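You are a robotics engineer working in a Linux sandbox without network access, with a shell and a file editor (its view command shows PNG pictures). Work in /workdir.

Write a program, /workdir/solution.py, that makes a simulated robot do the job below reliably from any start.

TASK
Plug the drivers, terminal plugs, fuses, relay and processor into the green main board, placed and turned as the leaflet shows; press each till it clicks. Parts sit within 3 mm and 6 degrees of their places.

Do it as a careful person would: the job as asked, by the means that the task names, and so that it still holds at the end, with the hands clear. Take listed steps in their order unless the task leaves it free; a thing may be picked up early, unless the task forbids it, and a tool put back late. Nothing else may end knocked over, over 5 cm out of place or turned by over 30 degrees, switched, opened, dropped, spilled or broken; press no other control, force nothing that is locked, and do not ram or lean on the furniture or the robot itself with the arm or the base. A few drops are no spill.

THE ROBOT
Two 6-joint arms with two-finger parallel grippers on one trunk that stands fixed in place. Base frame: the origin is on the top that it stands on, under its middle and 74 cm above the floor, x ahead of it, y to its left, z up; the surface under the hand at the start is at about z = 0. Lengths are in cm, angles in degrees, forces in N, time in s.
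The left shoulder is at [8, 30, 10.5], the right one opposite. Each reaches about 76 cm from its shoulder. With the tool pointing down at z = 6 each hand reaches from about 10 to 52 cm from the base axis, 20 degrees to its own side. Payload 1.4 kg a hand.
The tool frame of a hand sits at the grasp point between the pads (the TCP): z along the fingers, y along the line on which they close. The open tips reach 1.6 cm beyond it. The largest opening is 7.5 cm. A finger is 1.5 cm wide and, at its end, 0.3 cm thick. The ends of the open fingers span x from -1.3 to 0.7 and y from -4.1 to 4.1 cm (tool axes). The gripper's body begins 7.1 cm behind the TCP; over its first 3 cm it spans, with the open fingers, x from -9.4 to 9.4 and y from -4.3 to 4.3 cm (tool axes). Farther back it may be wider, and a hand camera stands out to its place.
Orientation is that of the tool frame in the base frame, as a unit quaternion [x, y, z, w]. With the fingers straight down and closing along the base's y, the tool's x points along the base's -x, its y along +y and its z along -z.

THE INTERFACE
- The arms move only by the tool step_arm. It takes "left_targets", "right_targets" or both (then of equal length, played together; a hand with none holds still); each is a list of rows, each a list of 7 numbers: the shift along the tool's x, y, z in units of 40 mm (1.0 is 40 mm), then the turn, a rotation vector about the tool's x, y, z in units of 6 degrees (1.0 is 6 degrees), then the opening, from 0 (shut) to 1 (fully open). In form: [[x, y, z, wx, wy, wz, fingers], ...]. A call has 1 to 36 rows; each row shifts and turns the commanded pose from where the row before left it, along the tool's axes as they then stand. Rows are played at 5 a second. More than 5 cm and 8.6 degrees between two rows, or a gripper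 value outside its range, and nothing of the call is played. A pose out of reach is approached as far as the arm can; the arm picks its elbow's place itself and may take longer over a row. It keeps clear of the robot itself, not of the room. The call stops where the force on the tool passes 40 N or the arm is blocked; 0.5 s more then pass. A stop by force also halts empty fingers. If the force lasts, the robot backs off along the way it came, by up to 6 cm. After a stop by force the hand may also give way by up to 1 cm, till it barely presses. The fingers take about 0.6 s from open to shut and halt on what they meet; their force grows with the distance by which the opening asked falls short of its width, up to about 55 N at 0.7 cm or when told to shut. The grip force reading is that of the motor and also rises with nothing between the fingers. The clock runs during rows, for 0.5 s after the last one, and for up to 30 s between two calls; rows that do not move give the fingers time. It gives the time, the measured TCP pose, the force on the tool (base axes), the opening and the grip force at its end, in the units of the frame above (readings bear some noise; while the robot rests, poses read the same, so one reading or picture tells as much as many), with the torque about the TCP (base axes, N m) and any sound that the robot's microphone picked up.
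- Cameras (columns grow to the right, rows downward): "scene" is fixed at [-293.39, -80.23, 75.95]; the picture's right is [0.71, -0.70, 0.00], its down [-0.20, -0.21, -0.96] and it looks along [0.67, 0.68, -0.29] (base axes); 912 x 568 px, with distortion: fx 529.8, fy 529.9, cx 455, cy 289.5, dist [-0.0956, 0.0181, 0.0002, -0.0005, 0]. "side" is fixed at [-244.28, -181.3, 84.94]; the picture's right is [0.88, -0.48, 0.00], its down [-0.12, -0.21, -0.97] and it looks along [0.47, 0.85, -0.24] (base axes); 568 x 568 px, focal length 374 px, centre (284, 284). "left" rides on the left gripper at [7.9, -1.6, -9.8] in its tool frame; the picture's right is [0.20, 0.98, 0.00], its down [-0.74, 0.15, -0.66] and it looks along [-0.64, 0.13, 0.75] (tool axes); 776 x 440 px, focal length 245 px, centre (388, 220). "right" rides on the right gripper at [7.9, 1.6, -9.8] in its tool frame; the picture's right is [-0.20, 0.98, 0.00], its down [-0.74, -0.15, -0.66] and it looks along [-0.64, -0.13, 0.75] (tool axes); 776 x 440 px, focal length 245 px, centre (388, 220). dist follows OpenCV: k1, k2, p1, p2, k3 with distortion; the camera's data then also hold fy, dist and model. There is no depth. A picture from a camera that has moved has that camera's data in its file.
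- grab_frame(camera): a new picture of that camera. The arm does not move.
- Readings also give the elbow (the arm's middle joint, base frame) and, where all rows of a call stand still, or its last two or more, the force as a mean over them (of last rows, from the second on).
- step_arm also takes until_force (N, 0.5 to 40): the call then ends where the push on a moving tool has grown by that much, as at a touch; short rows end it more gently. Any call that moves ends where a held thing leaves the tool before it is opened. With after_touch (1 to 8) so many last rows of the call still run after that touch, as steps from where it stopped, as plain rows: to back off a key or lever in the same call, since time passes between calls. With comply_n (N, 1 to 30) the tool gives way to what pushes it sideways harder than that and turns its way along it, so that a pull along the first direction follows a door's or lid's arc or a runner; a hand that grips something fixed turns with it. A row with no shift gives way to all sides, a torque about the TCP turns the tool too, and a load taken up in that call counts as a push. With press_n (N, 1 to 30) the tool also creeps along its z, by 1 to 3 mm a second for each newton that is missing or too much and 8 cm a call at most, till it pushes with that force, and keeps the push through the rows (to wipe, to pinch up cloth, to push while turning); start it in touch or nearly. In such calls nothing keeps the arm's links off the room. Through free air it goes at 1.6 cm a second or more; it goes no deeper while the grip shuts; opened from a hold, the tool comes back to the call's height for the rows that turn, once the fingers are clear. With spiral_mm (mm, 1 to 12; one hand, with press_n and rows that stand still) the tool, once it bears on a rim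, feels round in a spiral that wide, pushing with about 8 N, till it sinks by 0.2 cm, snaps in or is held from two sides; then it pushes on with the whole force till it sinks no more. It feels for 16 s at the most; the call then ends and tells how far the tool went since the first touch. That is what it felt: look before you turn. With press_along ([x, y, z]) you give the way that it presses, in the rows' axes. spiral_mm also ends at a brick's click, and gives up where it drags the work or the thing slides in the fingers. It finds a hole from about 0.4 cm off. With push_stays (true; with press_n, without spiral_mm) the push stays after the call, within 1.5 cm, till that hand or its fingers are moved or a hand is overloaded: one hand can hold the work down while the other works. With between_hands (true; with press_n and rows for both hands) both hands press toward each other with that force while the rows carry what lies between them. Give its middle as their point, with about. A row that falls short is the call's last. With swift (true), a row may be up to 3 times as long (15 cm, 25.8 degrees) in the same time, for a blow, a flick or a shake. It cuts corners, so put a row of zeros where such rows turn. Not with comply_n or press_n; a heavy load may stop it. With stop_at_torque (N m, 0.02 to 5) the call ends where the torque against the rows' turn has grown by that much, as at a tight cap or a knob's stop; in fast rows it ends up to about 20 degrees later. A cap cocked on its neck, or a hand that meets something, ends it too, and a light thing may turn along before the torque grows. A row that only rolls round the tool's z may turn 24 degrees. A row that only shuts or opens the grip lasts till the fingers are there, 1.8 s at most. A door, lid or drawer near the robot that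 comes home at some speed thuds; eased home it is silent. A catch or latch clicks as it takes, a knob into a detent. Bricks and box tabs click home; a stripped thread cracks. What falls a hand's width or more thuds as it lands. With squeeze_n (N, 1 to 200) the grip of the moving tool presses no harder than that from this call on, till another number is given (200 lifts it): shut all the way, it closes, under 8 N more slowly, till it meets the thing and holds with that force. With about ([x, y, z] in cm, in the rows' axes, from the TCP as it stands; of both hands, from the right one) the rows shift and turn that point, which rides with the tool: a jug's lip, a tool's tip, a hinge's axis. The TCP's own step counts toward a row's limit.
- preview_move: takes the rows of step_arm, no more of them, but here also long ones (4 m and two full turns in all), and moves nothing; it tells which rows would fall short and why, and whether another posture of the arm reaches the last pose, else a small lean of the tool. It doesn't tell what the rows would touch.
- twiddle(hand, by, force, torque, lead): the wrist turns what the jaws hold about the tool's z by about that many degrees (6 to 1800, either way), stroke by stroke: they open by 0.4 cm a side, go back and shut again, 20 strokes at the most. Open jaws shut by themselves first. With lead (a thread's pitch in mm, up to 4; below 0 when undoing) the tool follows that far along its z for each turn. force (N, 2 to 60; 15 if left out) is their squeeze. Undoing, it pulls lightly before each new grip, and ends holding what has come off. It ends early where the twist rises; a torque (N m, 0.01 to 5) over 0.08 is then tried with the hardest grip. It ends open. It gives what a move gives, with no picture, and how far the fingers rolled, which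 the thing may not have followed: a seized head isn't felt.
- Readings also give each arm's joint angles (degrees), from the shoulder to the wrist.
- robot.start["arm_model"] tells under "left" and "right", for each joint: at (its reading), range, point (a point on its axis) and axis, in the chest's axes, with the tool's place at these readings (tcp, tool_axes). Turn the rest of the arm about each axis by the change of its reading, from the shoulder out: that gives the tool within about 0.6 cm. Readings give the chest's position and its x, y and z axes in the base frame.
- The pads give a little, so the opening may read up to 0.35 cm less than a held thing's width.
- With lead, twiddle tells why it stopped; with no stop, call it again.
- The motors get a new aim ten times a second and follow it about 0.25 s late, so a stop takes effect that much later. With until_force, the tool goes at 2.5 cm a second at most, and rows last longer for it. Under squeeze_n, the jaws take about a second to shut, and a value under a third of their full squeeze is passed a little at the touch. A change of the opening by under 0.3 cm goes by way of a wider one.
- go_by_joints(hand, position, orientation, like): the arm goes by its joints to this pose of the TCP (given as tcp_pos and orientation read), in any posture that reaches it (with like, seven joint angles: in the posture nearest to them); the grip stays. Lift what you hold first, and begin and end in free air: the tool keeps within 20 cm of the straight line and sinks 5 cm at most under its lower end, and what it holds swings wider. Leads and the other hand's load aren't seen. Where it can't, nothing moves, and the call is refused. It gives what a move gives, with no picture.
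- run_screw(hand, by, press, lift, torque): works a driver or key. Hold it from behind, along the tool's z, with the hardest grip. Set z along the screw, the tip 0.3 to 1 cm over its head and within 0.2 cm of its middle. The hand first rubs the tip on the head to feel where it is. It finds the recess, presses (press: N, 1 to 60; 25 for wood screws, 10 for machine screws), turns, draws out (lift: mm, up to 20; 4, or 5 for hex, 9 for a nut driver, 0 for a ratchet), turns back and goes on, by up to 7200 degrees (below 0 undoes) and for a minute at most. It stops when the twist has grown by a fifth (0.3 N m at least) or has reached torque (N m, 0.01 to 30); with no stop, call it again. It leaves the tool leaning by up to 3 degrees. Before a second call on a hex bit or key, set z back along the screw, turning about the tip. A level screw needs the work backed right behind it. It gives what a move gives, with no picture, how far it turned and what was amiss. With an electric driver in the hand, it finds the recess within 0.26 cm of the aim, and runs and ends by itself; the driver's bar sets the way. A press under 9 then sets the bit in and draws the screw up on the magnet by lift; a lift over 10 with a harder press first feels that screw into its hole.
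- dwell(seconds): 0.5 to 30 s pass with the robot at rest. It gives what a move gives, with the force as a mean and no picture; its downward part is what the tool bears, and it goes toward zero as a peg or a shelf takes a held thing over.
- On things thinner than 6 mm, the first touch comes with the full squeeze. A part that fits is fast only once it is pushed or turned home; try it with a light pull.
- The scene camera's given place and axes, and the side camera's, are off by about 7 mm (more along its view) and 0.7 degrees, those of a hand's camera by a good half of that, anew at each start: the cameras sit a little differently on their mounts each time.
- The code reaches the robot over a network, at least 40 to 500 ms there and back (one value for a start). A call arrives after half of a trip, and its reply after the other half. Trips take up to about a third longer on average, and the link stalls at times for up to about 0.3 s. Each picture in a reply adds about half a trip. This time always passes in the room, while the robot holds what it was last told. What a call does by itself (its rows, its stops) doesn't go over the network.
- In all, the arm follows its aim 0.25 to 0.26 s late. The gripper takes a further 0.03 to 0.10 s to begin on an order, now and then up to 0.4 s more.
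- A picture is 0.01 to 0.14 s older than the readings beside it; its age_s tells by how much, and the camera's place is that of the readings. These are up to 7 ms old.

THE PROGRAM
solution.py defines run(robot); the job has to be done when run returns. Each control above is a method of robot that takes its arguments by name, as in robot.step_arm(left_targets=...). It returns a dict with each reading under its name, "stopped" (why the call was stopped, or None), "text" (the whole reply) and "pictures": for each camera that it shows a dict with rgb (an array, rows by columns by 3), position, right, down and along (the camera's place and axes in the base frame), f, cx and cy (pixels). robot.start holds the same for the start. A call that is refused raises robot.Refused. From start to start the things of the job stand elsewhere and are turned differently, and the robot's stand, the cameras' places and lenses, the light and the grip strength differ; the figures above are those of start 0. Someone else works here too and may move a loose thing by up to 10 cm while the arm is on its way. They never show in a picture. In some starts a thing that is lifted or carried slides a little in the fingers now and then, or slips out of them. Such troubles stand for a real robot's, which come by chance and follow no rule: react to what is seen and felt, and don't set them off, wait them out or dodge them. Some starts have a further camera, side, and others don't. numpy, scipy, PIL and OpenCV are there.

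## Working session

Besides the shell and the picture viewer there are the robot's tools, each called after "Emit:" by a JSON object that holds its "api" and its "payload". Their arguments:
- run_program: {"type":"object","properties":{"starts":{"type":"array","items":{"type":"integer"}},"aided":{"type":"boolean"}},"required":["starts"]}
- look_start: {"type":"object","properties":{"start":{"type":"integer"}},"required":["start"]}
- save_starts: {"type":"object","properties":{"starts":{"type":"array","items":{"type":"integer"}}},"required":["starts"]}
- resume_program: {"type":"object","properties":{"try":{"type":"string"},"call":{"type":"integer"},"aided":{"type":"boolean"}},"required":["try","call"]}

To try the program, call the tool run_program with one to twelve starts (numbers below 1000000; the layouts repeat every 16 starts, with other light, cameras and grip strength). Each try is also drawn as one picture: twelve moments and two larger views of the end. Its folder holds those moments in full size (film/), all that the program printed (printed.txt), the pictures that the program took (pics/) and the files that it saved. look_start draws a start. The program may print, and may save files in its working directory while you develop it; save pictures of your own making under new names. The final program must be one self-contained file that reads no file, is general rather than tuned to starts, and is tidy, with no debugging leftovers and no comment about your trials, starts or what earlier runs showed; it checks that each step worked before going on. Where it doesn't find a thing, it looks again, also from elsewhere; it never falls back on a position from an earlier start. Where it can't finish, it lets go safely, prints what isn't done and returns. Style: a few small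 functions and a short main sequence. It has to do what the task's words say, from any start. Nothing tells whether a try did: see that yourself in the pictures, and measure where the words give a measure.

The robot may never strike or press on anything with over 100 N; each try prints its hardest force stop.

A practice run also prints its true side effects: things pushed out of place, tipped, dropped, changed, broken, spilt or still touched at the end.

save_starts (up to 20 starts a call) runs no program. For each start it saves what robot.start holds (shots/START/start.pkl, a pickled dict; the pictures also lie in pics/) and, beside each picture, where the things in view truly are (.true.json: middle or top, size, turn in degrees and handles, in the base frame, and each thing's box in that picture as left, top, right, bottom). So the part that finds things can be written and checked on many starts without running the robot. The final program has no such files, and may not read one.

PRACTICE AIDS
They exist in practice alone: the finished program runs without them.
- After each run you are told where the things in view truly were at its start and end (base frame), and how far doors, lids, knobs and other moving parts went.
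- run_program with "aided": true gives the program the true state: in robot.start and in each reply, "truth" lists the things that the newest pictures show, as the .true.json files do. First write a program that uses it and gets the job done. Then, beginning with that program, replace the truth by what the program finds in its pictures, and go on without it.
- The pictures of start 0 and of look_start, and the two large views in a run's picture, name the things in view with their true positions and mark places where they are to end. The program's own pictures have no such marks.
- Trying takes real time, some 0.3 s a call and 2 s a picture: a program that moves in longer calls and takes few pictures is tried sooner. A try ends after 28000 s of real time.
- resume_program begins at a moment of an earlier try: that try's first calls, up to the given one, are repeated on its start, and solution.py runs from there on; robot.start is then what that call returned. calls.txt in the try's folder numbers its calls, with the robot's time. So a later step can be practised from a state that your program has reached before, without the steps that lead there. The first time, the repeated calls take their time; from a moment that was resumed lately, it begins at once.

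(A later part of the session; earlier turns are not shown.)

```bash
cd /workdir && cat src/s6_scene.py && cat src/s5_plan.py
```

```text
# ---------------------------------------------------------------- keeping track of the table

def calibrate(arm, sights):
    """Sets the arm's errors so that all sights (a shot, the board's pose before its camera) put the board in
    one level place. Gives that place and the misfit of each sight."""
    q, seen = np.array([shot.joints for shot, _ in sights]), np.array([pose for _, pose in sights])
    middles = [shift(*BOARD_POINTS[sample(shot.open, project(carry(pose, BOARD_POINTS))) > 0].mean(0)) for shot, pose in sights]
    first = levelled(sights[-1][0].camera @ seen[-1])

    def misfits(values):
        arm.errors = USUAL_ERRORS + values[3:] * ERROR_SPREAD
        board = first @ shift(*values[:2]) @ spin('z', values[2])
        gaps = [gap(board @ middle, pose @ middle) for pose, middle in zip(arm.tool(q) @ arm.mount() @ seen, middles)]
        return board, np.array(gaps) / np.repeat([.06, .18], 3)

    best = least_squares(lambda values: np.r_[misfits(values)[1].ravel(), values], np.zeros(27), loss='soft_l1', f_scale=2)
    board, gaps = misfits(best.x)
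    return board, np.abs(gaps).max(1)


def first_glimpse(arm):
    """Where this hand's picture at the start suggests the board to be, and how strongly."""
    return locate([Shot(arm, arm.robot.start['pictures'][arm.name])], BOARD_MARKS)


def find_board(shot, board, others=()):
    """The board as this picture shows it, where it was or anywhere else; None if it does not. Close up, beside
    a part, a poor match will do if it is just where the board was."""
    for anywhere in (False, True):
        pose = locate([shot], BOARD_MARKS)[0] if anywhere else board.pose
        found = fit([shot], replace(board, pose=pose), (6, 5, 4, 3, 2, 2, 1.5, 1, 1, .6, .6), others, fine=1)
        expected = others and distance(found.pose, board.pose) < .7 and angle_between(found.pose, board.pose) < 1.8
        if found.share > (.12 if expected else .35):
            return found
    return None


def find_trays(shots):
    trays, pose = [], None
    for _ in range(2):
        pose, score = locate(shots, TRAY_MARKS, shun=pose)
        if score > .2:
            views = sharpest(shots, carry(pose, [point for _, point, _ in TRAY_MARKS]), 3)
            trays.append(max((fit(views, Thing(kind, pose @ spin('z', turn)), (4, 3, 2, 1, 1), fine=1, stiffness=(0, 0, 1e9, 1e9, 1e9, 0))
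                              for kind in ('tray A', 'tray B') for turn in (0, 180)), key=lambda tray: tray.cover))
    return trays


class Bench:
    """The working arm, and what is known of the things before it."""

    def __init__(self, arm, idle):
        self.arm, self.white, self.board = arm, None, Thing('main board', first_glimpse(arm)[0])
        self.body = [Thing('trunk', np.eye(4)), Thing('idle arm', levelled(idle.links(idle.joints())[0]))]
        self.leaflets, self.trays, self.loose, self.empty, self.lost_at = [], [], [], list(SOCKETS), None
        self.tried, self.troubles = set(), {}

    def things(self, without=None):
        return [thing for thing in (*self.body, self.board, *self.trays, *self.loose) if thing and thing is not without]

    def parts(self, kind):
        return [part for part in self.loose if part.kind == kind]

    def relief(self, without=None):
        return Relief(self.leaflets + self.things(without))

    def seats(self, socket):
        """The poses that a part may have in this socket; drivers and fuses fit either way round."""
        kind, x, y = socket
        return self.board.pose @ shift(x, y, SEAT) @ spin('z', np.array([0, 180] if kind.endswith(('driver', 'fuse')) else [0]))

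    def assembly(self, without=None):
        """The boxes of the board and of the parts plugged into it."""
        filled = [socket for socket in SOCKETS if socket not in (*self.empty, without)]
        return np.vstack([MODELS['main board'], *(MODELS[kind] + [x, y, SEAT, x, y, SEAT, 0] for kind, x, y in filled)])

    def mark(self, socket, filled):
        self.empty = [other for other in SOCKETS if (not filled if other == socket else other in self.empty)]
        self.board.boxes = self.assembly()

    def outlook(self, part, socket):
        """What is left to do with a part, if it is for this socket or else for the next one of its kind."""
        socket = next(other for other in (socket, *self.empty, *SOCKETS) if other[0] == part.kind)
        return Outlook(self.arm, self.relief(part), part.kind, self.seats(socket))

    def snap(self):
        return Shot(self.arm, self.arm.robot.grab_frame(camera=self.arm.name)['pictures'][self.arm.name], self.white)

    def look_around(self, earlier, count):
        """Adds pictures of the whole table; till the leaflet is found the arm keeps near its foot."""
        shots, relief = list(earlier), self.relief()
        for _ in range(count):
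            travel(self.arm, relief, overview(self.arm, relief, shots, 58 if self.leaflets else 42))
            shots.append(self.snap())
        return shots

    def look_at(self, points, away, earlier=()):
        relief, radius = self.relief(), np.linalg.norm((points.mean(0) - self.arm.foot)[:2]) + 5
        travel(self.arm, relief, vantage(self.arm, relief, points, away, earlier, max(radius, 52) if self.white else 45))
        return self.snap()

    def sight_board(self, earlier=()):
        """Looks for the board till a picture shows it well; gives that picture."""
        shots = list(earlier)
        for attempt in range(9):
            shots = self.look_around(shots, 1) if attempt % 3 == 2 else [*shots, self.look_at(carry(self.board.pose, BOARD_POINTS), 22, shots)]
            board = find_board(shots[-1], self.board)
            self.board.pose = board.pose if board else locate(shots[-1:], BOARD_MARKS)[0]
            if board:
                return shots[-1]
        raise Setback('the main board is not in sight')

    def calibrate(self):
        """Looks at the board in many postures till the sights agree; gives their pictures."""
        sights = []
        for _ in range(30):
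            shot = self.sight_board([shot for shot, _ in sights])
            sights.append((shot, inverse(shot.camera) @ self.board.pose))
            self.board.pose, misfits = calibrate(self.arm, sights)
            log('calibrate', misfits, shot.joints.round())
            while misfits.max() > 6 and len(sights) > 1:
                sights = [sight for sight, misfit in zip(sights[1:], misfits[1:]) if misfit < misfits.max()] or sights[-1:]
                self.board.pose, misfits = calibrate(self.arm, sights)
            if len(sights) == 10:
                return [shot for shot, _ in sights]
        raise Setback('the sights of the main board do not agree')

    def survey(self):
        """Calibrates the arm on the main board, then finds everything else."""
        shots = self.calibrate()
        self.white = table_grey(shots)
        for shot in shots:
            shot.white = self.white
            shot.place()
        shots = self.look_around(shots, 2)
        self.find_leaflet(shots)
        self.resurvey(shots, 5)

    def find_leaflet(self, shots):
        pose, score = locate(shots, LEAFLET_MARKS, 2)
        log('leaflet', score, gap(np.eye(4), pose))
        if score > .18:
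            self.leaflets = [Thing('leaflet', pose)]

    def resurvey(self, earlier=(), count=10):
        shots = self.look_around(earlier, count)
        self.find_leaflet(shots)
        self.trays = find_trays(shots)
        self.take_stock(shots, self.arm.foot, 82)

    def follow_trays(self, shot, part):
        """Whether the part lies on a tray; if so, the tray is put exactly where the picture shows it."""
        under = [tray for tray in self.trays if (np.abs(carry(inverse(tray.pose), [part.middle])[0, :2]) < tray.size[:2] / 2).all()]
        for tray in under:
            tray.pose = fit([shot], Thing(tray.kind, tray.pose), (6, 4, 3, 2), self.loose, fine=1, stiffness=(5, 5, 1e9, 1e9, 1e9, .5)).pose
        return bool(under)

    def upset(self, shot, point, radius):
        """Whether the colour of the main board or a tray shows near a point where the table should be bare."""
        bare = 1 - grow(np.uint8(render(self.leaflets + self.things(), shot.camera)[1] >= 0), 8)
        odd = np.uint8(np.maximum(shot.likeness('pcb'), shot.likeness('teal')) > .8) * bare * shot.open
        near = CHART[np.linalg.norm(CHART - point, axis=-1) < radius + 3]
        log('upset', sample(1 - grow(1 - odd, 5), shot.pixels(near)).sum())
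        return sample(1 - grow(1 - odd, 5), shot.pixels(near)).sum() > 40

    def inspect(self, point, radius, count=2):
        """Looks closely at what lies round a point."""
        shots = []
        for _ in range(count):
            shots.append(self.look_at(around(point, radius / 2), radius + 7, shots))
        if any(self.upset(shot, point, radius) for shot in shots):
            self.resurvey([self.sight_board()])
        self.take_stock(shots, point, radius)

    def in_socket(self, shots, socket, doubt=0.):
        """The best match of a part that stands in this socket, maybe at a slant or turned the wrong way."""
        part, board, views = Thing(socket[0], self.seats(socket)[0]), replace(self.board, boxes=self.assembly(socket)), []
        for shot in map(copy, shots):
            shot.camera = board.pose @ inverse((find_board(shot, board, [part]) or board).pose) @ shot.camera
            views.append(shot.facing(part.middle))
        part = max((fit(views, Thing(part.kind, part.pose @ spin('y', slant)), (1.5, 1, .7, .7), [board], stiffness=(60, 60, 60, .01, .01, .1))
                    for slant in (0, -6, 6)), key=lambda seen: seen.share)
        poses = part.pose @ likenesses(part.kind)
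        right, *wrong = (merit(fit(views, Thing(part.kind, pose), [.7], [board])) for pose in poses)
        return replace(part, pose=poses[np.argmax([right - doubt, *wrong])])

    def take_stock(self, shots, centre, radius):
        """Finds afresh the loose parts that these pictures show within a circle."""
        def inside(points):
            return (np.linalg.norm((points - centre)[..., :2], axis=-1) < radius) & (
                sum(sample(1 - grow(1 - shot.open, 10), shot.pixels(points)) for shot in shots) > 0)

        self.loose = [part for part in self.loose if not inside(part.middle[None])[0]]
        for socket in self.empty:
            points = around(self.seats(socket)[0, :3, 3], 1.5)
            if socket in self.tried and inside(points).any() and (part := self.in_socket(sharpest(shots, points, 3), socket)).share > .4:
                self.loose.append(part)
                log('in socket', describe(self, part))
        tall = Relief(self.body + self.leaflets)
        for kind, wanted in Counter(kind for kind, _, _ in self.empty).items():
            untried, chart, found = inside(CHART + [0, 0, 1.4]) & (tall.room(CHART, tall.fine) > -1.2) & (CHART[..., 0] > -8), None, 0
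            for _ in range(wanted + 4):
                chart = hints(shots, self.things(), kind) if chart is None else chart
                if found == wanted or (chart * untried).max() < .04:
                    break
                point = CHART.reshape(-1, 3)[(chart * untried).argmax()] + [0, 0, 1.4]
                part = recognise(sharpest(shots, around(point, 1.5), 3), self.things(), kind, point)
                log('stock', kind, (chart * untried).max(), point, self.is_new(part), describe(self, part))
                if self.is_new(part):
                    self.loose.append(part)
                    chart, found = None, found + 1
                else:
                    untried &= np.linalg.norm((CHART - point)[..., :2], axis=-1) > 2.5
            surplus = [part for part in self.loose if part.kind == kind][:-wanted]
            self.loose = [part for part in self.loose if part not in surplus]

    def is_new(self, part):
        """Whether a match is good, could lie there, and is neither print on the leaflet nor a part already known."""
        share, cover = dict(processor=(.5, 0), relay=(.55, .08)).get(part.kind, (.3, .08))
        known = [other.middle for other in self.loose] + [Thing(socket[0], self.seats(socket)[0]).middle for socket in SOCKETS if socket not in self.empty]
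        sheet = Relief(self.leaflets)
        return (part.share > share and part.cover > cover and -2 < part.corners[..., 2].min() < 5.5
                and sheet.room(part.middle[None] * [1, 1, 0], sheet.fine)[0] > -.4
                and all(np.linalg.norm(part.middle - middle) > 1 for middle in known))


# ---------------------------------------------------------------- getting about

class Relief:
    """The height of whatever stands on the table."""
    CELL, CORNER, SHAPE = .2, np.array([-30, -110]), (1100, 650)

    def __init__(self, things):
        heights = np.zeros(self.SHAPE, np.float32)
        blocks = [block for thing in things for block in thing.corners]
        for block in sorted(blocks, key=lambda block: block[:, 2].max()):
            outline = np.int32(np.rint((block[:, :2] - self.CORNER) / self.CELL))
            cv2.fillConvexPoly(heights, cv2.convexHull(outline), block[:, 2].max())
        self.fine, self.medium, self.coarse = (grow(heights, radius) for radius in (1, 4, 11))

    def room(self, points, heights):
        return points[..., 2] - sample(heights, (points[..., :2] - self.CORNER) / self.CELL)

    def headroom(self, arm, q):
        """How far the hand is above the height at which it may travel, over parts not yet seen too."""
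        load = [carry(arm.tool(q), arm.held.corners[:3].reshape(-1, 3))] if arm.held else []
        points = np.concatenate([*arm.outline(arm.tool(q), max(arm.opening, arm.width())), *load], -2)
        return np.minimum(self.room(points, self.coarse) - 1.5, points[..., 2] - 5.5).min(-1)


def raised(arm, q, height, outward=0.):
    """The postures that put the tool above these, leaning outward no more than its reach demands."""
    turn = spin('z', -arm.side * q[:, 0])
    pose = turn @ shift(outward, 0, height) @ inverse(turn) @ arm.tool(q)
    pivot = shift(*pose[:, :3, 3].T) @ turn
    options = pivot @ spin('y', -np.arange(0, 90, 2.)[:, None]) @ inverse(pivot) @ pose
    best = np.minimum(arm.leeway(options), 0).argmax(0)
    return np.clip(arm.posture(options[best, np.arange(len(q))]), JOINT_LOW, JOINT_HIGH)


def travel(arm, relief, goal):
    """Goes up, across and down to a posture, round the robot's body; after a balk, by a slightly different way.
    The hand sags while it is drawn in, since the shoulder trails, so it then goes higher."""
    line = np.linspace(arm.solve(arm.aim), goal, 21)
    sag = 1 + np.clip((line[0, 1] - goal[1]) / 6, 0, 5)
    detour = np.outer(CHANCE.normal([0, 1, 1], [0, 1, 1]) * min(arm.balks, 3), np.linspace(1, 0, len(line)))
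    for _ in range(5):
        route = raised(arm, line - np.outer(detour[2], [2, 0, 0, 0, 0, 0]), maximum_filter(detour[0], 3), detour[1])
        detour -= np.minimum([relief.headroom(arm, route) - sag, *arm.elbow_room(route) - 2], 0)
< truncated lines 272-297 >
...(cost)], len(q) // 200 + 1):
        extent = np.linalg.norm(arm.outline(arm.tool(batch), arm.opening)[1][..., :2] - arm.foot[:2], axis=-1).max(-1)
        clear = (relief.headroom(arm, batch) > 0) & (arm.elbow_room(batch).min(0) > 3) & (extent < radius)
        if clear.any():
            return batch[clear.argmax()]
    raise Setback('there is no place to look from')


def vantage(arm, relief, points, away, earlier, radius):
    """A posture that shows the points from about that far above, and otherwise than the earlier shots did."""
    middle = points.mean(0)
    q = np.tile(lookouts(arm), (3, 1))
    q[:, 0] = -arm.side * heading(middle - arm.foot) + CHANCE.normal(0, 20, len(q))
    camera = arm.tool(q) @ arm.mount()
    ray = camera[:, :3, 3] - middle
    useful = (np.abs(q[:, 0]) < 115) & (np.linalg.norm(ray, axis=1) < away + 15)
    q, camera, ray = q[useful], camera[useful], ray[useful]
    shown = sample(open_view(arm.mount(), arm.opening, 14), project(carry(inverse(camera), points))).mean(1)
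    cost = np.abs(np.linalg.norm(ray, axis=1) - away) / 2 + 25 * np.maximum(.78 - unit(ray)[:, 2], 0) - 25 * shown + effort(arm, q)
    for shot in earlier:
        alike = 16 * np.maximum(unit(ray) @ unit(shot.camera[:3, 3] - middle) - .55, 0)
        cost += alike / len(earlier) + 8 * np.exp(-np.linalg.norm((q - shot.joints) * [1, 1, 1, 1, 1, .5], axis=1) / 50)
    return first_clear(arm, relief, q, cost, radius)


def overview(arm, relief, earlier, radius):
    """A posture that shows much of what the earlier shots left out of the arm's range."""
    points = np.stack(combinations(np.arange(-6, 82, 4.), np.arange(-20, 76, 4.) * arm.side, [1]), -1)
    points = points[np.linalg.norm(points - arm.foot, axis=1) < 74]
    view = open_view(arm.mount(), arm.opening, 14)
    seen = sum((np.minimum(sharpness(shot.camera, view, points), 1) for shot in earlier), np.zeros(len(points)))
    q = CHANCE.permutation(lookouts(arm))[:3000]
    q[:, 0] = CHANCE.uniform(-60, 90, len(q))
    gain = np.minimum(sharpness(arm.tool(q) @ arm.mount(), view, points), 1) @ np.exp(-2 * seen)
    return first_clear(arm, relief, q, -gain / (effort(arm, q) + 8), radius)


# ---------------------------------------------------------------- choosing grips

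IMPOSSIBLE, RISKY, DETOUR, FINGERTIP = 100, 24, 14, 1.6
SIDES = np.array([*spin('z', np.arange(0, 360, 90)), *spin('x', np.array([90, -90]))])


def hindrance(arm, relief, poses, opening, margin=0.):
    """What speaks against each of these tool poses: little room, or joints near their stops."""
    leeway = arm.leeway(poses)
    cost = .3 * np.maximum(10 - leeway, 0) + 3 * IMPOSSIBLE * (leeway < 0) + 3 * IMPOSSIBLE * (poses[:, 2, 2] > -.4)
    for mishap in arm.mishaps:
        cost += 12 * np.exp(-angle_between(poses, mishap) / 25) * (distance(poses, mishap) < 7)
    able = cost < IMPOSSIBLE
    opening = np.resize(opening, len(poses))[able]
    tips, hand = arm.outline(poses[able], opening)
    elbow_room = arm.elbow_room(arm.posture(shift(z=[[0], [3.5]]) @ poses[able])).min((0, 1))
    room = np.min([relief.room(tips, relief.fine).min(1) + .08, relief.room(hand, relief.medium).min(1), elbow_room], 0)
    cost[able] += (IMPOSSIBLE * (room < 0) + 30 * np.maximum(margin - room, 0) + 4 * np.clip(-relief.room(tips, relief.medium).min(1), 0, 1)
                   + 2 * np.clip(1.2 - relief.room(hand, relief.coarse).min(1), 0, 2) + 5 * np.maximum(2 - elbow_room, 0) ** 2)
    return cost


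def stretch(arm, poses):
    """What speaks against reaching so far that little is left for corrections."""
    return np.maximum(JOINT_LOW[2] + 13 - arm.posture(poses)[:, 2], 0)


def pinch(kind, choices):
    """For rows of side, pitch, lean, twist, depth, offset and slack: the tool's pose in the part's frame,
    the opening to come with, the width gripped, and what speaks against such a grip."""
    side, pitch, lean, twist, depth, offset, slack = choices.T
    frames, middle, model = SIDES[np.int32(side)], body_middle(kind), MODELS[kind]
    half = np.r_[model[0, 3:5], middle[2] - TONGUE]
    turns, axes = frames @ spin('y', pitch) @ DOWN @ spin('x', lean) @ spin('z', twist), np.abs(frames[:, :3, 1])
    poses = shift(*(middle - axes * [0, 0, TONGUE / 2]).T) @ turns @ shift(offset, 0, depth - FINGERTIP)
    width = axes @ (2 * half + [0, 0, TONGUE])
    pads = carry(poses, width[:, None, None] * [(0, -.5, 0), (0, .5, 0)] + [0, 0, FINGERTIP - .3])
    overlap = (half - np.abs(pads - middle) + 9 * axes[:, None]).min((1, 2))
    opening = 2 * (np.abs(carry(inverse(poses), corners(model[:10]).reshape(-1, 3))[..., 1]).max(1) + slack)
    cost = ((lean ** 2 + twist ** 2) / 60 + 3 * np.abs(offset) + 2 * np.abs(.7 - depth) + 5 * np.abs(1.1 - slack)
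            + 25 * np.maximum(.35 - overlap, 0) + axes @ [0, 5 * ('driver' in kind), 3] + IMPOSSIBLE * ((overlap < 0) | (slack < .35)))
    return poses, np.minimum(opening, FULL_OPENING), width, cost


def seating_cost(arm, relief, seats, grips, width, margin):
    """What speaks against plugging a part in, for each seat and each grip; a steep view of it is best."""
    low = carry(grips, finger_points(3)[:, :2].reshape(-1, 3))[..., 2].min(1)
    able = (low > TONGUE + margin) & (np.abs(grips[:, :2, 1]).max(1) > .995) & (grips[:, 2, 2] < -.45)
    cost = np.full((len(seats), len(grips)), 3. * IMPOSSIBLE)
    slant = 7 * (1 - unit((grips[able] @ arm.mount())[:, :3, 3])[:, 2]) + 4 * (1 + grips[able, 2, 2])
    width = np.resize(width, len(grips))[able]
    for row, seat in zip(cost, seats):
        poses = seat @ grips[able]
        pressing = arm.braced(poses, seat[:3, 3], 14)
        cramped = (8 * np.maximum(1 - arm.elbow_room(pressing).min(0), 0) + np.abs(pressing - np.clip(pressing, JOINT_LOW, JOINT_HIGH)).sum(1) / 2
                   + 7 * np.maximum(3.5 - relief.room((poses @ arm.mount())[:, :3, 3], relief.coarse), 0))
        row[able] = hindrance(arm, relief, shift(z=.25 - margin / 2) @ poses, width + 1, margin) + slant + np.minimum(cramped, 25)
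    return cost


def square_choices(slacks=(.6, 1.1)):
    return np.stack(combinations(range(6), np.arange(-180, 180, 3), [0], [0], np.arange(-.3, .8, .15), [0], slacks), 1)


@cache
def layings(kind):
    """The poses in which a part can be laid down on the origin, and what speaks against each."""
    turns = upended(rests(kind)) @ shift(*-body_middle(kind))
    unsteady = sum(9 * ((rests(kind) @ rests(kind, rock).T).max(1) < .999) for rock in (10, 17))
    return shift(z=-carry(turns, corners(MODELS[kind]).reshape(-1, 3))[..., 2].min(1)) @ turns, unsteady


def table_cost(arm, kind, grips, opening):
    """What speaks against each grip on a part that lies on the bare table, for each way it can lie."""
    level = (layings(kind)[0] @ grips[:, None])[..., 2, :]
    tips, rest = ((level[..., :3] @ np.swapaxes(points, -1, -2)).min(2) + level[..., 3] for points in arm.hand(opening))
    return (IMPOSSIBLE * ((tips < -.3) | (rest < 0) | (np.abs(level[..., 1]) > .3)) + 2 * np.clip(1.2 - rest, 0, 2)).T


class Outlook:
    """What is left to do with a part: to plug it in, after laying it down and gripping it anew if need be."""

    def __init__(self, arm, relief, kind, seats):
        self.arm, self.relief, self.kind, self.seats = arm, relief, kind, seats
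        self.grips, self.opening, width, risk = pinch(kind, square_choices([1.1]))
        seating, table = seating_cost(arm, relief, seats, self.grips, width, .4).min(0), table_cost(arm, kind, self.grips, self.opening)
        self.when_laid = np.full(len(table), 2. * IMPOSSIBLE)
        for _ in range(4):
            self.when_gripped = risk + np.minimum(seating, (table + self.when_laid[:, None]).min(0))
            self.when_laid = DETOUR + 4 * len(arm.given_up) + layings(kind)[1] + (table + self.when_gripped).min(1)
        self.promising = np.argsort(table + self.when_gripped, 1)[:, np.r_[:150, 150:1500:7]]

    def cost(self, grips, width):
        laid = table_cost(self.arm, self.kind, grips, width + 2) + self.when_laid[:, None]
        return np.minimum(seating_cost(self.arm, self.relief, self.seats, grips, width, .4).min(0), laid.min(0))


def repetition(arm, kind, grips):
    """What speaks against grips like those that have been given up before."""
    alike = sum(np.exp(-(angle_between(grips, spin('z', turn) @ inverse(held.pose)) / 15) ** 2)
                for held in arm.given_up for turn in (0, 180) if held.kind == kind)
    return 1.5 * alike ** 2


def bred(choices, cost, spread, scales):
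    """The cheapest choice, and chance variants of the cheaper ones."""
    choices = np.repeat(choices[np.argsort(cost)[:int(20 + 200 * spread ** 3)]], int(24 / spread ** .5), 0)
    choices[1:] += CHANCE.normal(0, spread, choices[1:].shape) * scales
    return choices


def plan_grip(arm, relief, part, outlook):
    """The best grip on a part: its whole cost, its risk, the tool's pose and the opening. If no square grip
    will do, skewed ones are bred from the least bad."""
    choices = square_choices()
    for spread in (1, .7, .5, .3, .2, .1, 0):
        grips, opening, width, risk = pinch(part.kind, choices)
        poses = part.pose @ grips
        risk += np.maximum(hindrance(arm, relief, poses, opening), hindrance(arm, outlook.relief, poses, width)) + stretch(arm, poses)
        cost = risk + np.minimum(outlook.cost(grips, width), 90) + 90 * (risk > RISKY) + repetition(arm, part.kind, grips)
        best = cost.argmin()
        if not spread or (spread == 1 and risk[best] < RISKY):
            log('grip', cost[best], risk[best], choices[best], 'tilt', np.degrees(np.arccos(-poses[best, 2, 2])), arm.posture(poses[best]).round())
            return cost[best], risk[best], poses[best], opening[best]
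        choices = bred(choices, cost, spread, (0, 10, 18, 18, .4, .4, .3))


def free_spots(arm, relief, things, count=16):
    """Bare places within easy reach that lie among the things, and so on the table, each with its worth."""
    places = CHART[::2, ::2].reshape(-1, 3)
    edges = ConvexHull(np.vstack([thing.corners.reshape(-1, 3)[:, :2] for thing in things])).equations
    room = sample(cv2.distanceTransform(np.uint8(relief.fine == 0), cv2.DIST_L2, 5), (places[:, :2] - relief.CORNER) / relief.CELL) * relief.CELL
    room = np.minimum(room, 2 - (places[:, :2] @ edges[:, :2].T + edges[:, 2]).max(1))
    value = np.minimum(room, 7) + 5 * np.minimum(room, 4) - np.maximum(np.abs(np.linalg.norm((places - arm.foot)[:, :2], axis=1) - 36) - 6, 0) / 3
    value -= np.linalg.norm(places - arm.tool()[:3, 3], axis=1) / 40
    for _ in range(count):
        spot = places[value.argmax()]
        yield spot, value.max()
        value[np.linalg.norm(places - spot, axis=1) < 4.5] = -np.inf


def plan_rest(arm, spots, outlook):
    """The pose in which to lay the held part down so that it can then be gripped well. If the hand can put it in
    no steady pose, it is set down just as it is held."""
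    held, (lying, unsteady) = arm.held, layings(arm.held.kind)
    spots, worth = zip(*spots)
    places = np.vstack([shift(*spot) @ spin('z', np.arange(0, 360, 15)) for spot in spots])
    poses, ways = np.vstack([place @ lying for place in places]), np.resize(np.arange(len(lying)), len(places) * len(lying))
    cost = hindrance(arm, outlook.relief, shift(z=.3) @ poses @ inverse(held.pose), arm.width() + 2)
    cost += IMPOSSIBLE * (np.abs((lying @ inverse(held.pose))[ways, 2, 1]) > .4) + max(worth) - np.repeat(worth, len(poses) // len(spots))
    best = [i for i in np.argsort(cost + outlook.when_laid[ways])[:400] if cost[i] < IMPOSSIBLE]
    if not best:
        poses = places @ shift(z=max(held.corners[..., 2].max(), FINGERTIP)) @ DOWN
        return poses[hindrance(arm, outlook.relief, poses, arm.width() + 2).argmin()] @ held.pose
    cost = (cost + (unsteady + outlook.when_laid / 3)[ways])[best] + [
        (outlook.when_gripped[some] + hindrance(arm, outlook.relief, pose @ outlook.grips[some], outlook.opening[some])).min()
        for pose, some in zip(poses[best], outlook.promising[ways[best]])]
    log('rest', cost.min(), 'up', poses[best[cost.argmin()], 2, :3], poses[best[cost.argmin()], :2, 3], arm.posture(poses[best[cost.argmin()]] @ inverse(held.pose)).round())
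    return poses[best[cost.argmin()]]


def raking(arm, cleared, part, choices):
    """For rows of direction, length, gap behind the part, tilt, lean and roll: the pose in which shut fingers
    begin to rake the part, the way that they go, and what speaks against it."""
    direction, length, behind, tilt, lean, roll = choices.T
    ways, own, (floor, top) = spin('z', direction)[:, :3, 0], Relief([part]), np.sort(part.corners[..., 2], None)[[0, -1]]
    outward = (part.middle - arm.foot)[:2]
    rear = np.r_[part.middle[:2] + (outward - 36 * unit(outward)) / 80, floor] - ways * (ways @ (part.middle - part.corners[0]).T).max(1, keepdims=True)
    starts = (shift(*(rear - ways * behind[:, None]).T) @ spin('z', heading(outward))
              @ spin('y', tilt) @ spin('x', lean) @ spin('z', roll) @ DOWN @ shift(z=-FINGERTIP))
    tips = carry(starts, arm.hand(0.)[0])
    height, ramp = (np.maximum(tips[..., 2].min(1) - own.room(tips + ahead[:, None], own.fine).min(1) - floor, 0)
                    for ahead in (0 * ways, ways * np.maximum(behind - .9, 0)[:, None]))
    starts = shift(z=floor + np.maximum(height - .3, 0) - tips[..., 2].min(1)) @ starts
    swept = part.corners[0] * [1, 1, 0] + [0, 0, floor] + np.multiply.outer([.25, .5, .75, 1], ways * (length - 1.5)[:, None])[:, :, None]
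    crowding = [np.clip(-cleared.room(swept, heights), 0, 1).sum(2) for heights in (cleared.fine, cleared.medium, cleared.coarse)]
    now, then = (np.abs(np.linalg.norm((place - arm.foot)[..., :2], axis=-1) - 36) for place in (part.middle, swept[-1].mean(1)))
    ways = ways * length[:, None]
    cost = (hindrance(arm, cleared, starts, 0.) + hindrance(arm, cleared, shift(*ways.T[:2], -height / 3) @ starts, 0.)
            + stretch(arm, starts) / 2 + 4 * starts[:, 2, 2] + 8 * np.abs(1.3 - behind) + (5.5 - length) ** 2
            + (6 * ramp + height * (8 + 16 * np.abs(starts[:, 2, 1]))) / (top - floor)
            + 8 * crowding[0].mean(0) + (crowding[1][-1] + crowding[2][-1]) / 2 + np.maximum(then ** 2 - max(now - 4, 8) ** 2, 0) / 8)
    return starts, ways, cost


def plan_rake(arm, cleared, part):
    """The best way to rake a part to a roomier place in easier reach: its cost, the first pose and the way to go."""
    choices = CHANCE.uniform((0, 3, -2, -66, -25, -115), (360, 6, 2, 40, 25, 115), (15000, 6))
    for spread in (1, .7, .5, .3, .2, .1):
        starts, ways, cost = raking(arm, cleared, part, choices)
        log('rake', cost.min(), choices[cost.argmin()], arm.posture(starts[cost.argmin()]).round(), ways[cost.argmin()]) if spread < .2 else 0
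        choices = bred(choices, cost, spread, (20, 1, .6, 6, 10, 20))
    return cost.min(), starts[cost.argmin()], ways[cost.argmin()]
```

```bash
cd /workdir && cat src/s3_arm.py && sed -n 40,75p src/s5_plan.py
```

```text
# ---------------------------------------------------------------- the arm

JOINT_LOW = np.array([-140, -80, 30, -86, 5, -116])
JOINT_HIGH = np.array([140, 112, 165, 86, 175, 116])
JOINT_GIVE = np.degrees(.01 / np.array([80, 80, 80, 10, 10, 10]))  # per N cm
UPPER_ARM, FOREARM, WRIST = 26.4, np.array([24.5, 6.]), 7.4
FLANGE = DOWN @ shift(4.4, 0, 16.62)
FULL_OPENING = 7.5
# Cross sections of a finger from its tip back: z, least x, greatest x, thickness.
FINGER = np.array([(1.6, -.55, .55, .25), (.5, -1.4, .6, .55), (-.7, -2.3, .65, .9), (-2, -3.4, .7, 1.4),
                   (-3.3, -4.6, .8, 1.9), (-5.1, -6.8, .85, 2.45), (-6.9, -9.5, .9, 2.45)])
# Boxes in the left tool's frame that the robot keeps off itself: middle and half size.
HAND_BULK = np.array([(-4.2, 0, -6.2, 4.2, 5.5, .5), (8.7, -1.7, -11.2, .2, .6, .4),
                      (-5.1, 0, -15.3, 1.5, 1.8, 6.3), (-.5, 0, -2.1, .5, 3.8, 2.7)])
HOUSING_EDGE, SHOULDER_RADIUS = list(product([1], (-4.5, 0, 4.5), (-6.3, -9.2))), 4.9
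# Balls that stand for the robot's body beside the left arm: middle and radius.
UPPER_ARM_BALLS = np.array([(0, 0, 0, 5.7), *((-.3, 0, z, 4.9) for z in (6, 9, 12))])
FOOT_BALLS = np.array([(7.1, y, 4.5, 4) for y in np.linspace(22.3, 37.7, 7)])
POST_BALLS = np.array([(0, 0, 3.8, 6.2), (-22, -12, 20, 24), *((0, 0, z, 3.3) for z in range(10, 45, 4))])
# What the readings miss: joint offsets, joint sag per cm of lever, the camera's mount, the arm's foot.
USUAL_ERRORS = np.r_[[0] * 6, 0, .01, .003, .04, .05, 0, [0] * 6, 0, 0, -.1, 0, -1, 0]
ERROR_SPREAD = np.r_[.1, .7, .7, 2.5, 2.5, 2.5, 0, .007, .01, .02, .02, .02, [.4] * 3, [.35] * 3, 0, 0, .2, .4, .5, 0]


def finger_points(width):
    """Corners of both fingers in the tool frame, by finger and cross section."""
    return np.array([[[(x, side * (width / 2 + y), z) for x in (x0, x1) for y in (0, thick)]
                      for z, x0, x1, thick in FINGER] for side in (-1, 1)])


class Arm:
    """One arm: its kinematics as read and as calibrated, and its moves."""

    def __init__(self, robot, name):
        self.robot, self.name, self.reply = robot, name, robot.start
        self.side = 1 if name == 'left' else -1
        self.foot = np.array([6., 30. * self.side, 10.5])
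        self.aim, self.balks, self.opening = self.reading(), 1, FULL_OPENING
        self.given_mount = inverse(self.aim) @ camera_pose(robot.start['pictures'][name])
        self.errors, self.droop, self.held = USUAL_ERRORS, 0, None
        self.clicks, self.popped, self.given_up, self.mishaps = 0, False, [], []

    def reading(self):
        pose = shift(*self.reply[self.name + '_tcp_pos'])
        pose[:3, :3] = Rotation.from_quat(self.reply[self.name + '_orientation']).as_matrix()
        return pose

    def width(self):
        return self.reply[self.name + '_grip_width']

    def joints(self):
        return self.solve(self.reading())

    def mount(self):
        return self.given_mount @ from_vector(self.errors[12:18])

    def links(self, q):
        """The frames of the six links as read; the last is the tool."""
        a, b, c, d, e, f = np.moveaxis(q, -1, 0)
        frames = [shift(*self.foot) @ spin('z', -self.side * a)]
        for step in (shift(2) @ spin('y', b), shift(z=UPPER_ARM) @ spin('y', c - 90),
                     shift(FOREARM[0], 0, FOREARM[1]) @ spin('y', d - 90),
                     shift(z=-WRIST) @ spin('x', self.side * (e - 90)), spin('z', self.side * f) @ FLANGE):
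            frames.append(frames[-1] @ step)
        return frames

    def solve(self, pose, least_elbow=0):
        """The joint angles at which the tool reads this pose, or comes nearest to it if it is too far."""
        wrist = shift(*-self.foot) @ pose @ inverse(FLANGE)
        turn = heading(wrist[..., :3, 3])
        m = spin('z', -turn) @ wrist
        pitch, lean = np.arctan2(m[..., 0, 2], m[..., 2, 2]), np.arcsin(np.clip(-m[..., 1, 2], -1, 1))
        x, z = m[..., 0, 3] - 2 + WRIST * np.sin(pitch), m[..., 2, 3] + WRIST * np.cos(pitch)
        fore = np.hypot(*FOREARM)
        bend = np.arccos(np.clip((x * x + z * z - UPPER_ARM ** 2 - fore ** 2) / (2 * UPPER_ARM * fore), -1, 1))
        bend = np.maximum(bend, np.radians(least_elbow - heading(FOREARM)))
        shoulder = np.degrees(np.arctan2(x, z) - np.arctan2(fore * np.sin(bend), UPPER_ARM + fore * np.cos(bend)))
        elbow = np.degrees(bend) + heading(FOREARM)
        return np.stack([-self.side * turn, shoulder, elbow, np.degrees(pitch) - shoulder - elbow + 180,
                         90 + self.side * np.degrees(lean), self.side * heading(m[..., 1, 1::-1])], -1)

    def deflection(self, q):
        """By how much the joints truly stand off their readings."""
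        frames = self.links(q)
        hand = carry(frames[5], [(-4.4, 0, -9)])[..., 0, :]
        levers = [np.cross(hand - frame[..., :3, 3], frame[..., :3, axis])[..., 2]
                  for frame, axis in zip(frames, (2, 1, 1, 1, 0, 2))]
        return self.errors[:6] + self.errors[6:12] * np.stack(levers, -1) * [0, 1, 1, 1, self.side, self.side]

    def tool(self, q=None):
        """Where the tool truly is at these joint readings, or now."""
        q = self.joints() if q is None else q
        return self.stance() @ self.links(q + self.deflection(q))[5]

    def stance(self):
        return shift(*self.foot) @ from_vector(self.errors[18:]) @ shift(*-self.foot)

    def posture(self, pose):
        """The joint readings at which the tool truly has this pose."""
        q = self.solve(inverse(self.stance()) @ pose)
        return self.solve(self.links(q - self.deflection(q))[5], JOINT_LOW[2])

    def leeway(self, pose):
        """Degrees left to the nearest joint stop at this pose; below 0 it is out of reach."""
        q = self.posture(pose)
        return np.minimum(q - JOINT_LOW, JOINT_HIGH - q).min(-1) - 10 * np.maximum(distance(self.tool(q), pose) - .2, 0)

    def hand(self, width):
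        """Points on the fingertips, and points on the rest of the hand, in the tool frame."""
        fingers = finger_points(0)
        fingers = np.concatenate([fingers, (fingers[:, 1:] + fingers[:, :-1]) / 2], 1)
        fingers = np.concatenate([fingers, (fingers[:, :, :2] + fingers[:, :, 2:]) / 2], 2).reshape(-1, 3)
        camera = carry(self.mount(), list(product((-1.4, 0, 1.4), (-1, 0, 1), (-2.2, 0))))
        housing = [*product(np.linspace(-9.6, 1, 6), (-4.5, 4.5), (-6.3, -9.2)), *product([1], (-2.2, 0, 2.2), [-6.3]),
                   *product([-9.5], np.linspace(-4.5, 4.5, 5), [-5.2]), *product((-7, -1.8), (-2.6, 2.6), (-13, -17, -21))]
        shut = np.array([*fingers, *camera, *housing])
        sides = np.repeat([(0, -1, 0), (0, 1, 0), (0, 0, 0)], [len(fingers) // 2] * 2 + [len(shut) - len(fingers)], 0)
        points, tips = shut + np.multiply.outer(width / 2, sides), shut[:, 2] > -1.5
        return points[..., tips, :], points[..., ~tips, :]

    def outline(self, tool, width):
        """The same in the base frame, with the wrist."""
        tips, rest = self.hand(width)
        wrist = carry(self.links(self.solve(tool))[3], list(product((-3, 4, 10), (-3, 3), (-10, 0))))
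        return carry(tool, tips), np.concatenate([carry(tool, rest), wrist], -2)

    def elbow_room(self, q):
        """By how much the hand may come nearer to the arm's own root, and to the post."""
        def room(frame, balls):
            middles = carry(inverse(frames[5]) @ frame, balls[:, :3] * mirror) * mirror
            outside = np.maximum(np.abs(middles[..., None, :] - HAND_BULK[:, :3]) - HAND_BULK[:, 3:], 0)
            return (np.sqrt((outside ** 2 @ np.ones(3)).min(-1)) - balls[:, 3]).min(-1)

        frames, true, mirror = self.links(q), self.links(q + self.deflection(q)), np.array([1, self.side, 1])
        shoulder = np.linalg.norm(carry(inverse(true[1]) @ true[5], HOUSING_EDGE), axis=-1).min(-1) - SHOULDER_RADIUS
        return np.array([np.min([shoulder, room(frames[1], UPPER_ARM_BALLS), room(np.eye(4), FOOT_BALLS)], 0), room(np.eye(4), POST_BALLS)])

    def play(self, poses):
        """Commands these poses (as read), each in one row if a row can go that far."""
        steps = []
        for start, end in zip([self.aim, *poses], poses):
            count = int(max(distance(start, end) / 4.7, angle_between(start, end) / 8.3)) + 1
            steps += [nudge(start, gap(start, end) * (i + 1) / count) for i in range(count)]
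        for first in range(0, len(steps), 36):
            aims = [self.aim, *steps[first:first + 36]]
            rows = [np.r_[gap(np.eye(4), inverse(start) @ end) / [4, 4, 4, 6, 6, 6], self.opening / FULL_OPENING].tolist()
                    for start, end in zip(aims, aims[1:])]
            self.reply, self.aim = self.robot.step_arm(**{self.name + '_targets': rows}), aims[-1]
            self.clicks += 'snap' in self.reply['text'] or 'click' in self.reply['text']
            self.popped |= 'pop' in self.reply['text']
            short = re.search(r'out of reach.*?row (\d+)', self.reply['text'])
            if self.reply['stopped'] or short:
                self.aim = self.reading() if self.reply['stopped'] else aims[int(short[1]) - 1]
                self.balks += 1
                self.fail(self.reply['stopped'] or 'the arm fell short')

    def fail(self, reason):
        """Gives a step up, and shuns the present pose in the next plans."""
        self.mishaps.append(self.tool())
        raise Setback(reason)

    def lag(self):
        return self.solve(self.aim) - self.joints()

    def anchor(self):
        """In free air, makes the commanded pose known again if the robot has not played all rows as given."""
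        if self.balks or np.abs(self.lag()).max() > .9:
            with suppress(self.robot.Refused):
                self.reply = self.robot.go_by_joints(
                    hand=self.name, position=self.aim[:3, 3].tolist(), like=list(self.reply[self.name + '_joint angles']),
                    orientation=Rotation.from_matrix(self.aim[:3, :3]).as_quat().tolist())

    def spaced(self, postures, stride):
        """Poses (as read) along straight joint moves through the postures, a row apart."""
        line = np.vstack([np.linspace(a, b, 30) for a, b in zip(postures, postures[1:])])
        poses = self.links(line)[5]
        rows = np.maximum(distance(poses[1:], poses[:-1]) / stride, angle_between(poses[1:], poses[:-1]) / 8)
        rows = np.r_[0, np.cumsum(np.maximum(rows, np.abs(np.diff(line, axis=0)).max(1) / 14))]
        marks = np.linspace(0, rows[-1], int(rows[-1]) + 2)[1:]
        return list(self.links(np.stack([np.interp(marks, rows, joint) for joint in line.T], 1))[5])

    def follow(self, *legs, stride=4.):
        """Moves through runs of postures, without cutting the corners between the runs."""
        starts = [self.solve(self.aim)] + [leg[-1] for leg in legs]
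        self.play([pose for start, leg in zip(starts, legs) for pose in self.spaced([start, *leg], stride)])

    def slide(self, pose, stride=1.5):
        """A short straight move to a true pose."""
        start = self.tool(self.solve(self.aim))
        self.follow([self.posture(nudge(start, gap(start, pose) * share)) for share in (.3, .7, 1)], stride=stride)

    def settle(self, pose, within):
        """Brings the tool to a true pose nearby, unless it is held up, and tells how far off it stays.
        A fading quiver frees the joints from their friction."""
        target = pose
        for _ in range(3):
            quiver = np.outer([0, .5, -.45, .4, -.35, .25, 0], [1, 1, -1, 1, 1, 1])
            self.play(self.links(np.clip(self.posture(target) + quiver, JOINT_LOW, JOINT_HIGH))[5])
            self.droop = self.lag()
            if distance(self.tool(), pose) < within or np.abs(self.droop[:3]).max() > 1.5:
                break
            target = nudge(target, .8 * np.clip(gap(self.tool(), pose), -.8, .8))
        return distance(self.tool(), pose)

    def braced(self, poses, spot, forces):
        """The postures to command so that the tool, at these true poses, bears straight down on a spot with these
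        forces: they run ahead by as much as each joint gives, so that the hand does not tilt."""
        q = self.posture(poses)
        heights = carry(self.tool(q[:, None] + np.eye(7, 6) / 10) @ inverse(poses)[:, None], [spot])[..., 0, 2]
        return q - np.c_[forces] * np.degrees(heights[:, :6] - heights[:, 6:]) * 10 * JOINT_GIVE

    def bear(self, poses, spot, forces):
        self.play(self.links(np.clip(self.braced(poses, spot, forces) + self.droop, JOINT_LOW, JOINT_HIGH))[5])

    def grip(self, opening):
        self.opening = min(opening, FULL_OPENING)
        self.play([self.aim])
    line = np.linspace(arm.solve(arm.aim), goal, 21)
    sag = 1 + np.clip((line[0, 1] - goal[1]) / 6, 0, 5)
    detour = np.outer(CHANCE.normal([0, 1, 1], [0, 1, 1]) * min(arm.balks, 3), np.linspace(1, 0, len(line)))
    for _ in range(5):
        route = raised(arm, line - np.outer(detour[2], [2, 0, 0, 0, 0, 0]), maximum_filter(detour[0], 3), detour[1])
        detour -= np.minimum([relief.headroom(arm, route) - sag, *arm.elbow_room(route) - 2], 0)
    if arm.balks:
        arm.follow(route[:1])
        arm.anchor()
    arm.follow(route[:1], route[1:], route[-1:], [goal])
    arm.balks = 0
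    arm.anchor()


@cache
def lookouts(arm):
    """Many postures, with the first joint at zero, in which the camera looks down at the table."""
    q = CHANCE.uniform(JOINT_LOW + 4, JOINT_HIGH - 4, (250000, 6)) * [0, 1, 1, 1, 1, 1]
    q = q[(np.abs(q[:, 1:4].sum(1) - 165) < 55) & (np.abs(q[:, 4] - 90) < 50)]
    tool = arm.links(q)[5]
    return q[(tool[:, 2, 3] > 7) & (tool[:, 2, 3] < 28) & (tool[:, 0, 3] > 22)]


def effort(arm, q):
    """About how many seconds the way to these postures takes."""
    now, then = arm.links(arm.solve(arm.aim))[5], arm.links(q)[5]
    return np.maximum(distance(now, then) / 20, np.linalg.norm(q - arm.solve(arm.aim), axis=-1) / 45)


def first_clear(arm, relief, q, cost, radius=90.):
    """The cheapest of these postures that keeps clear of things and within the radius of the arm's foot."""
    for batch in np.array_split(q[np.argsort(cost)], len(q) // 200 + 1):
        extent = np.linalg.norm(arm.outline(arm.tool(batch), arm.opening)[1][..., :2] - arm.foot[:2], axis=-1).max(-1)
        clear = (relief.headroom(arm, batch) > 0) & (arm.elbow_room(batch).min(0) > 3) & (extent < radius)
        if clear.any():
            return batch[clear.argmax()]
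```

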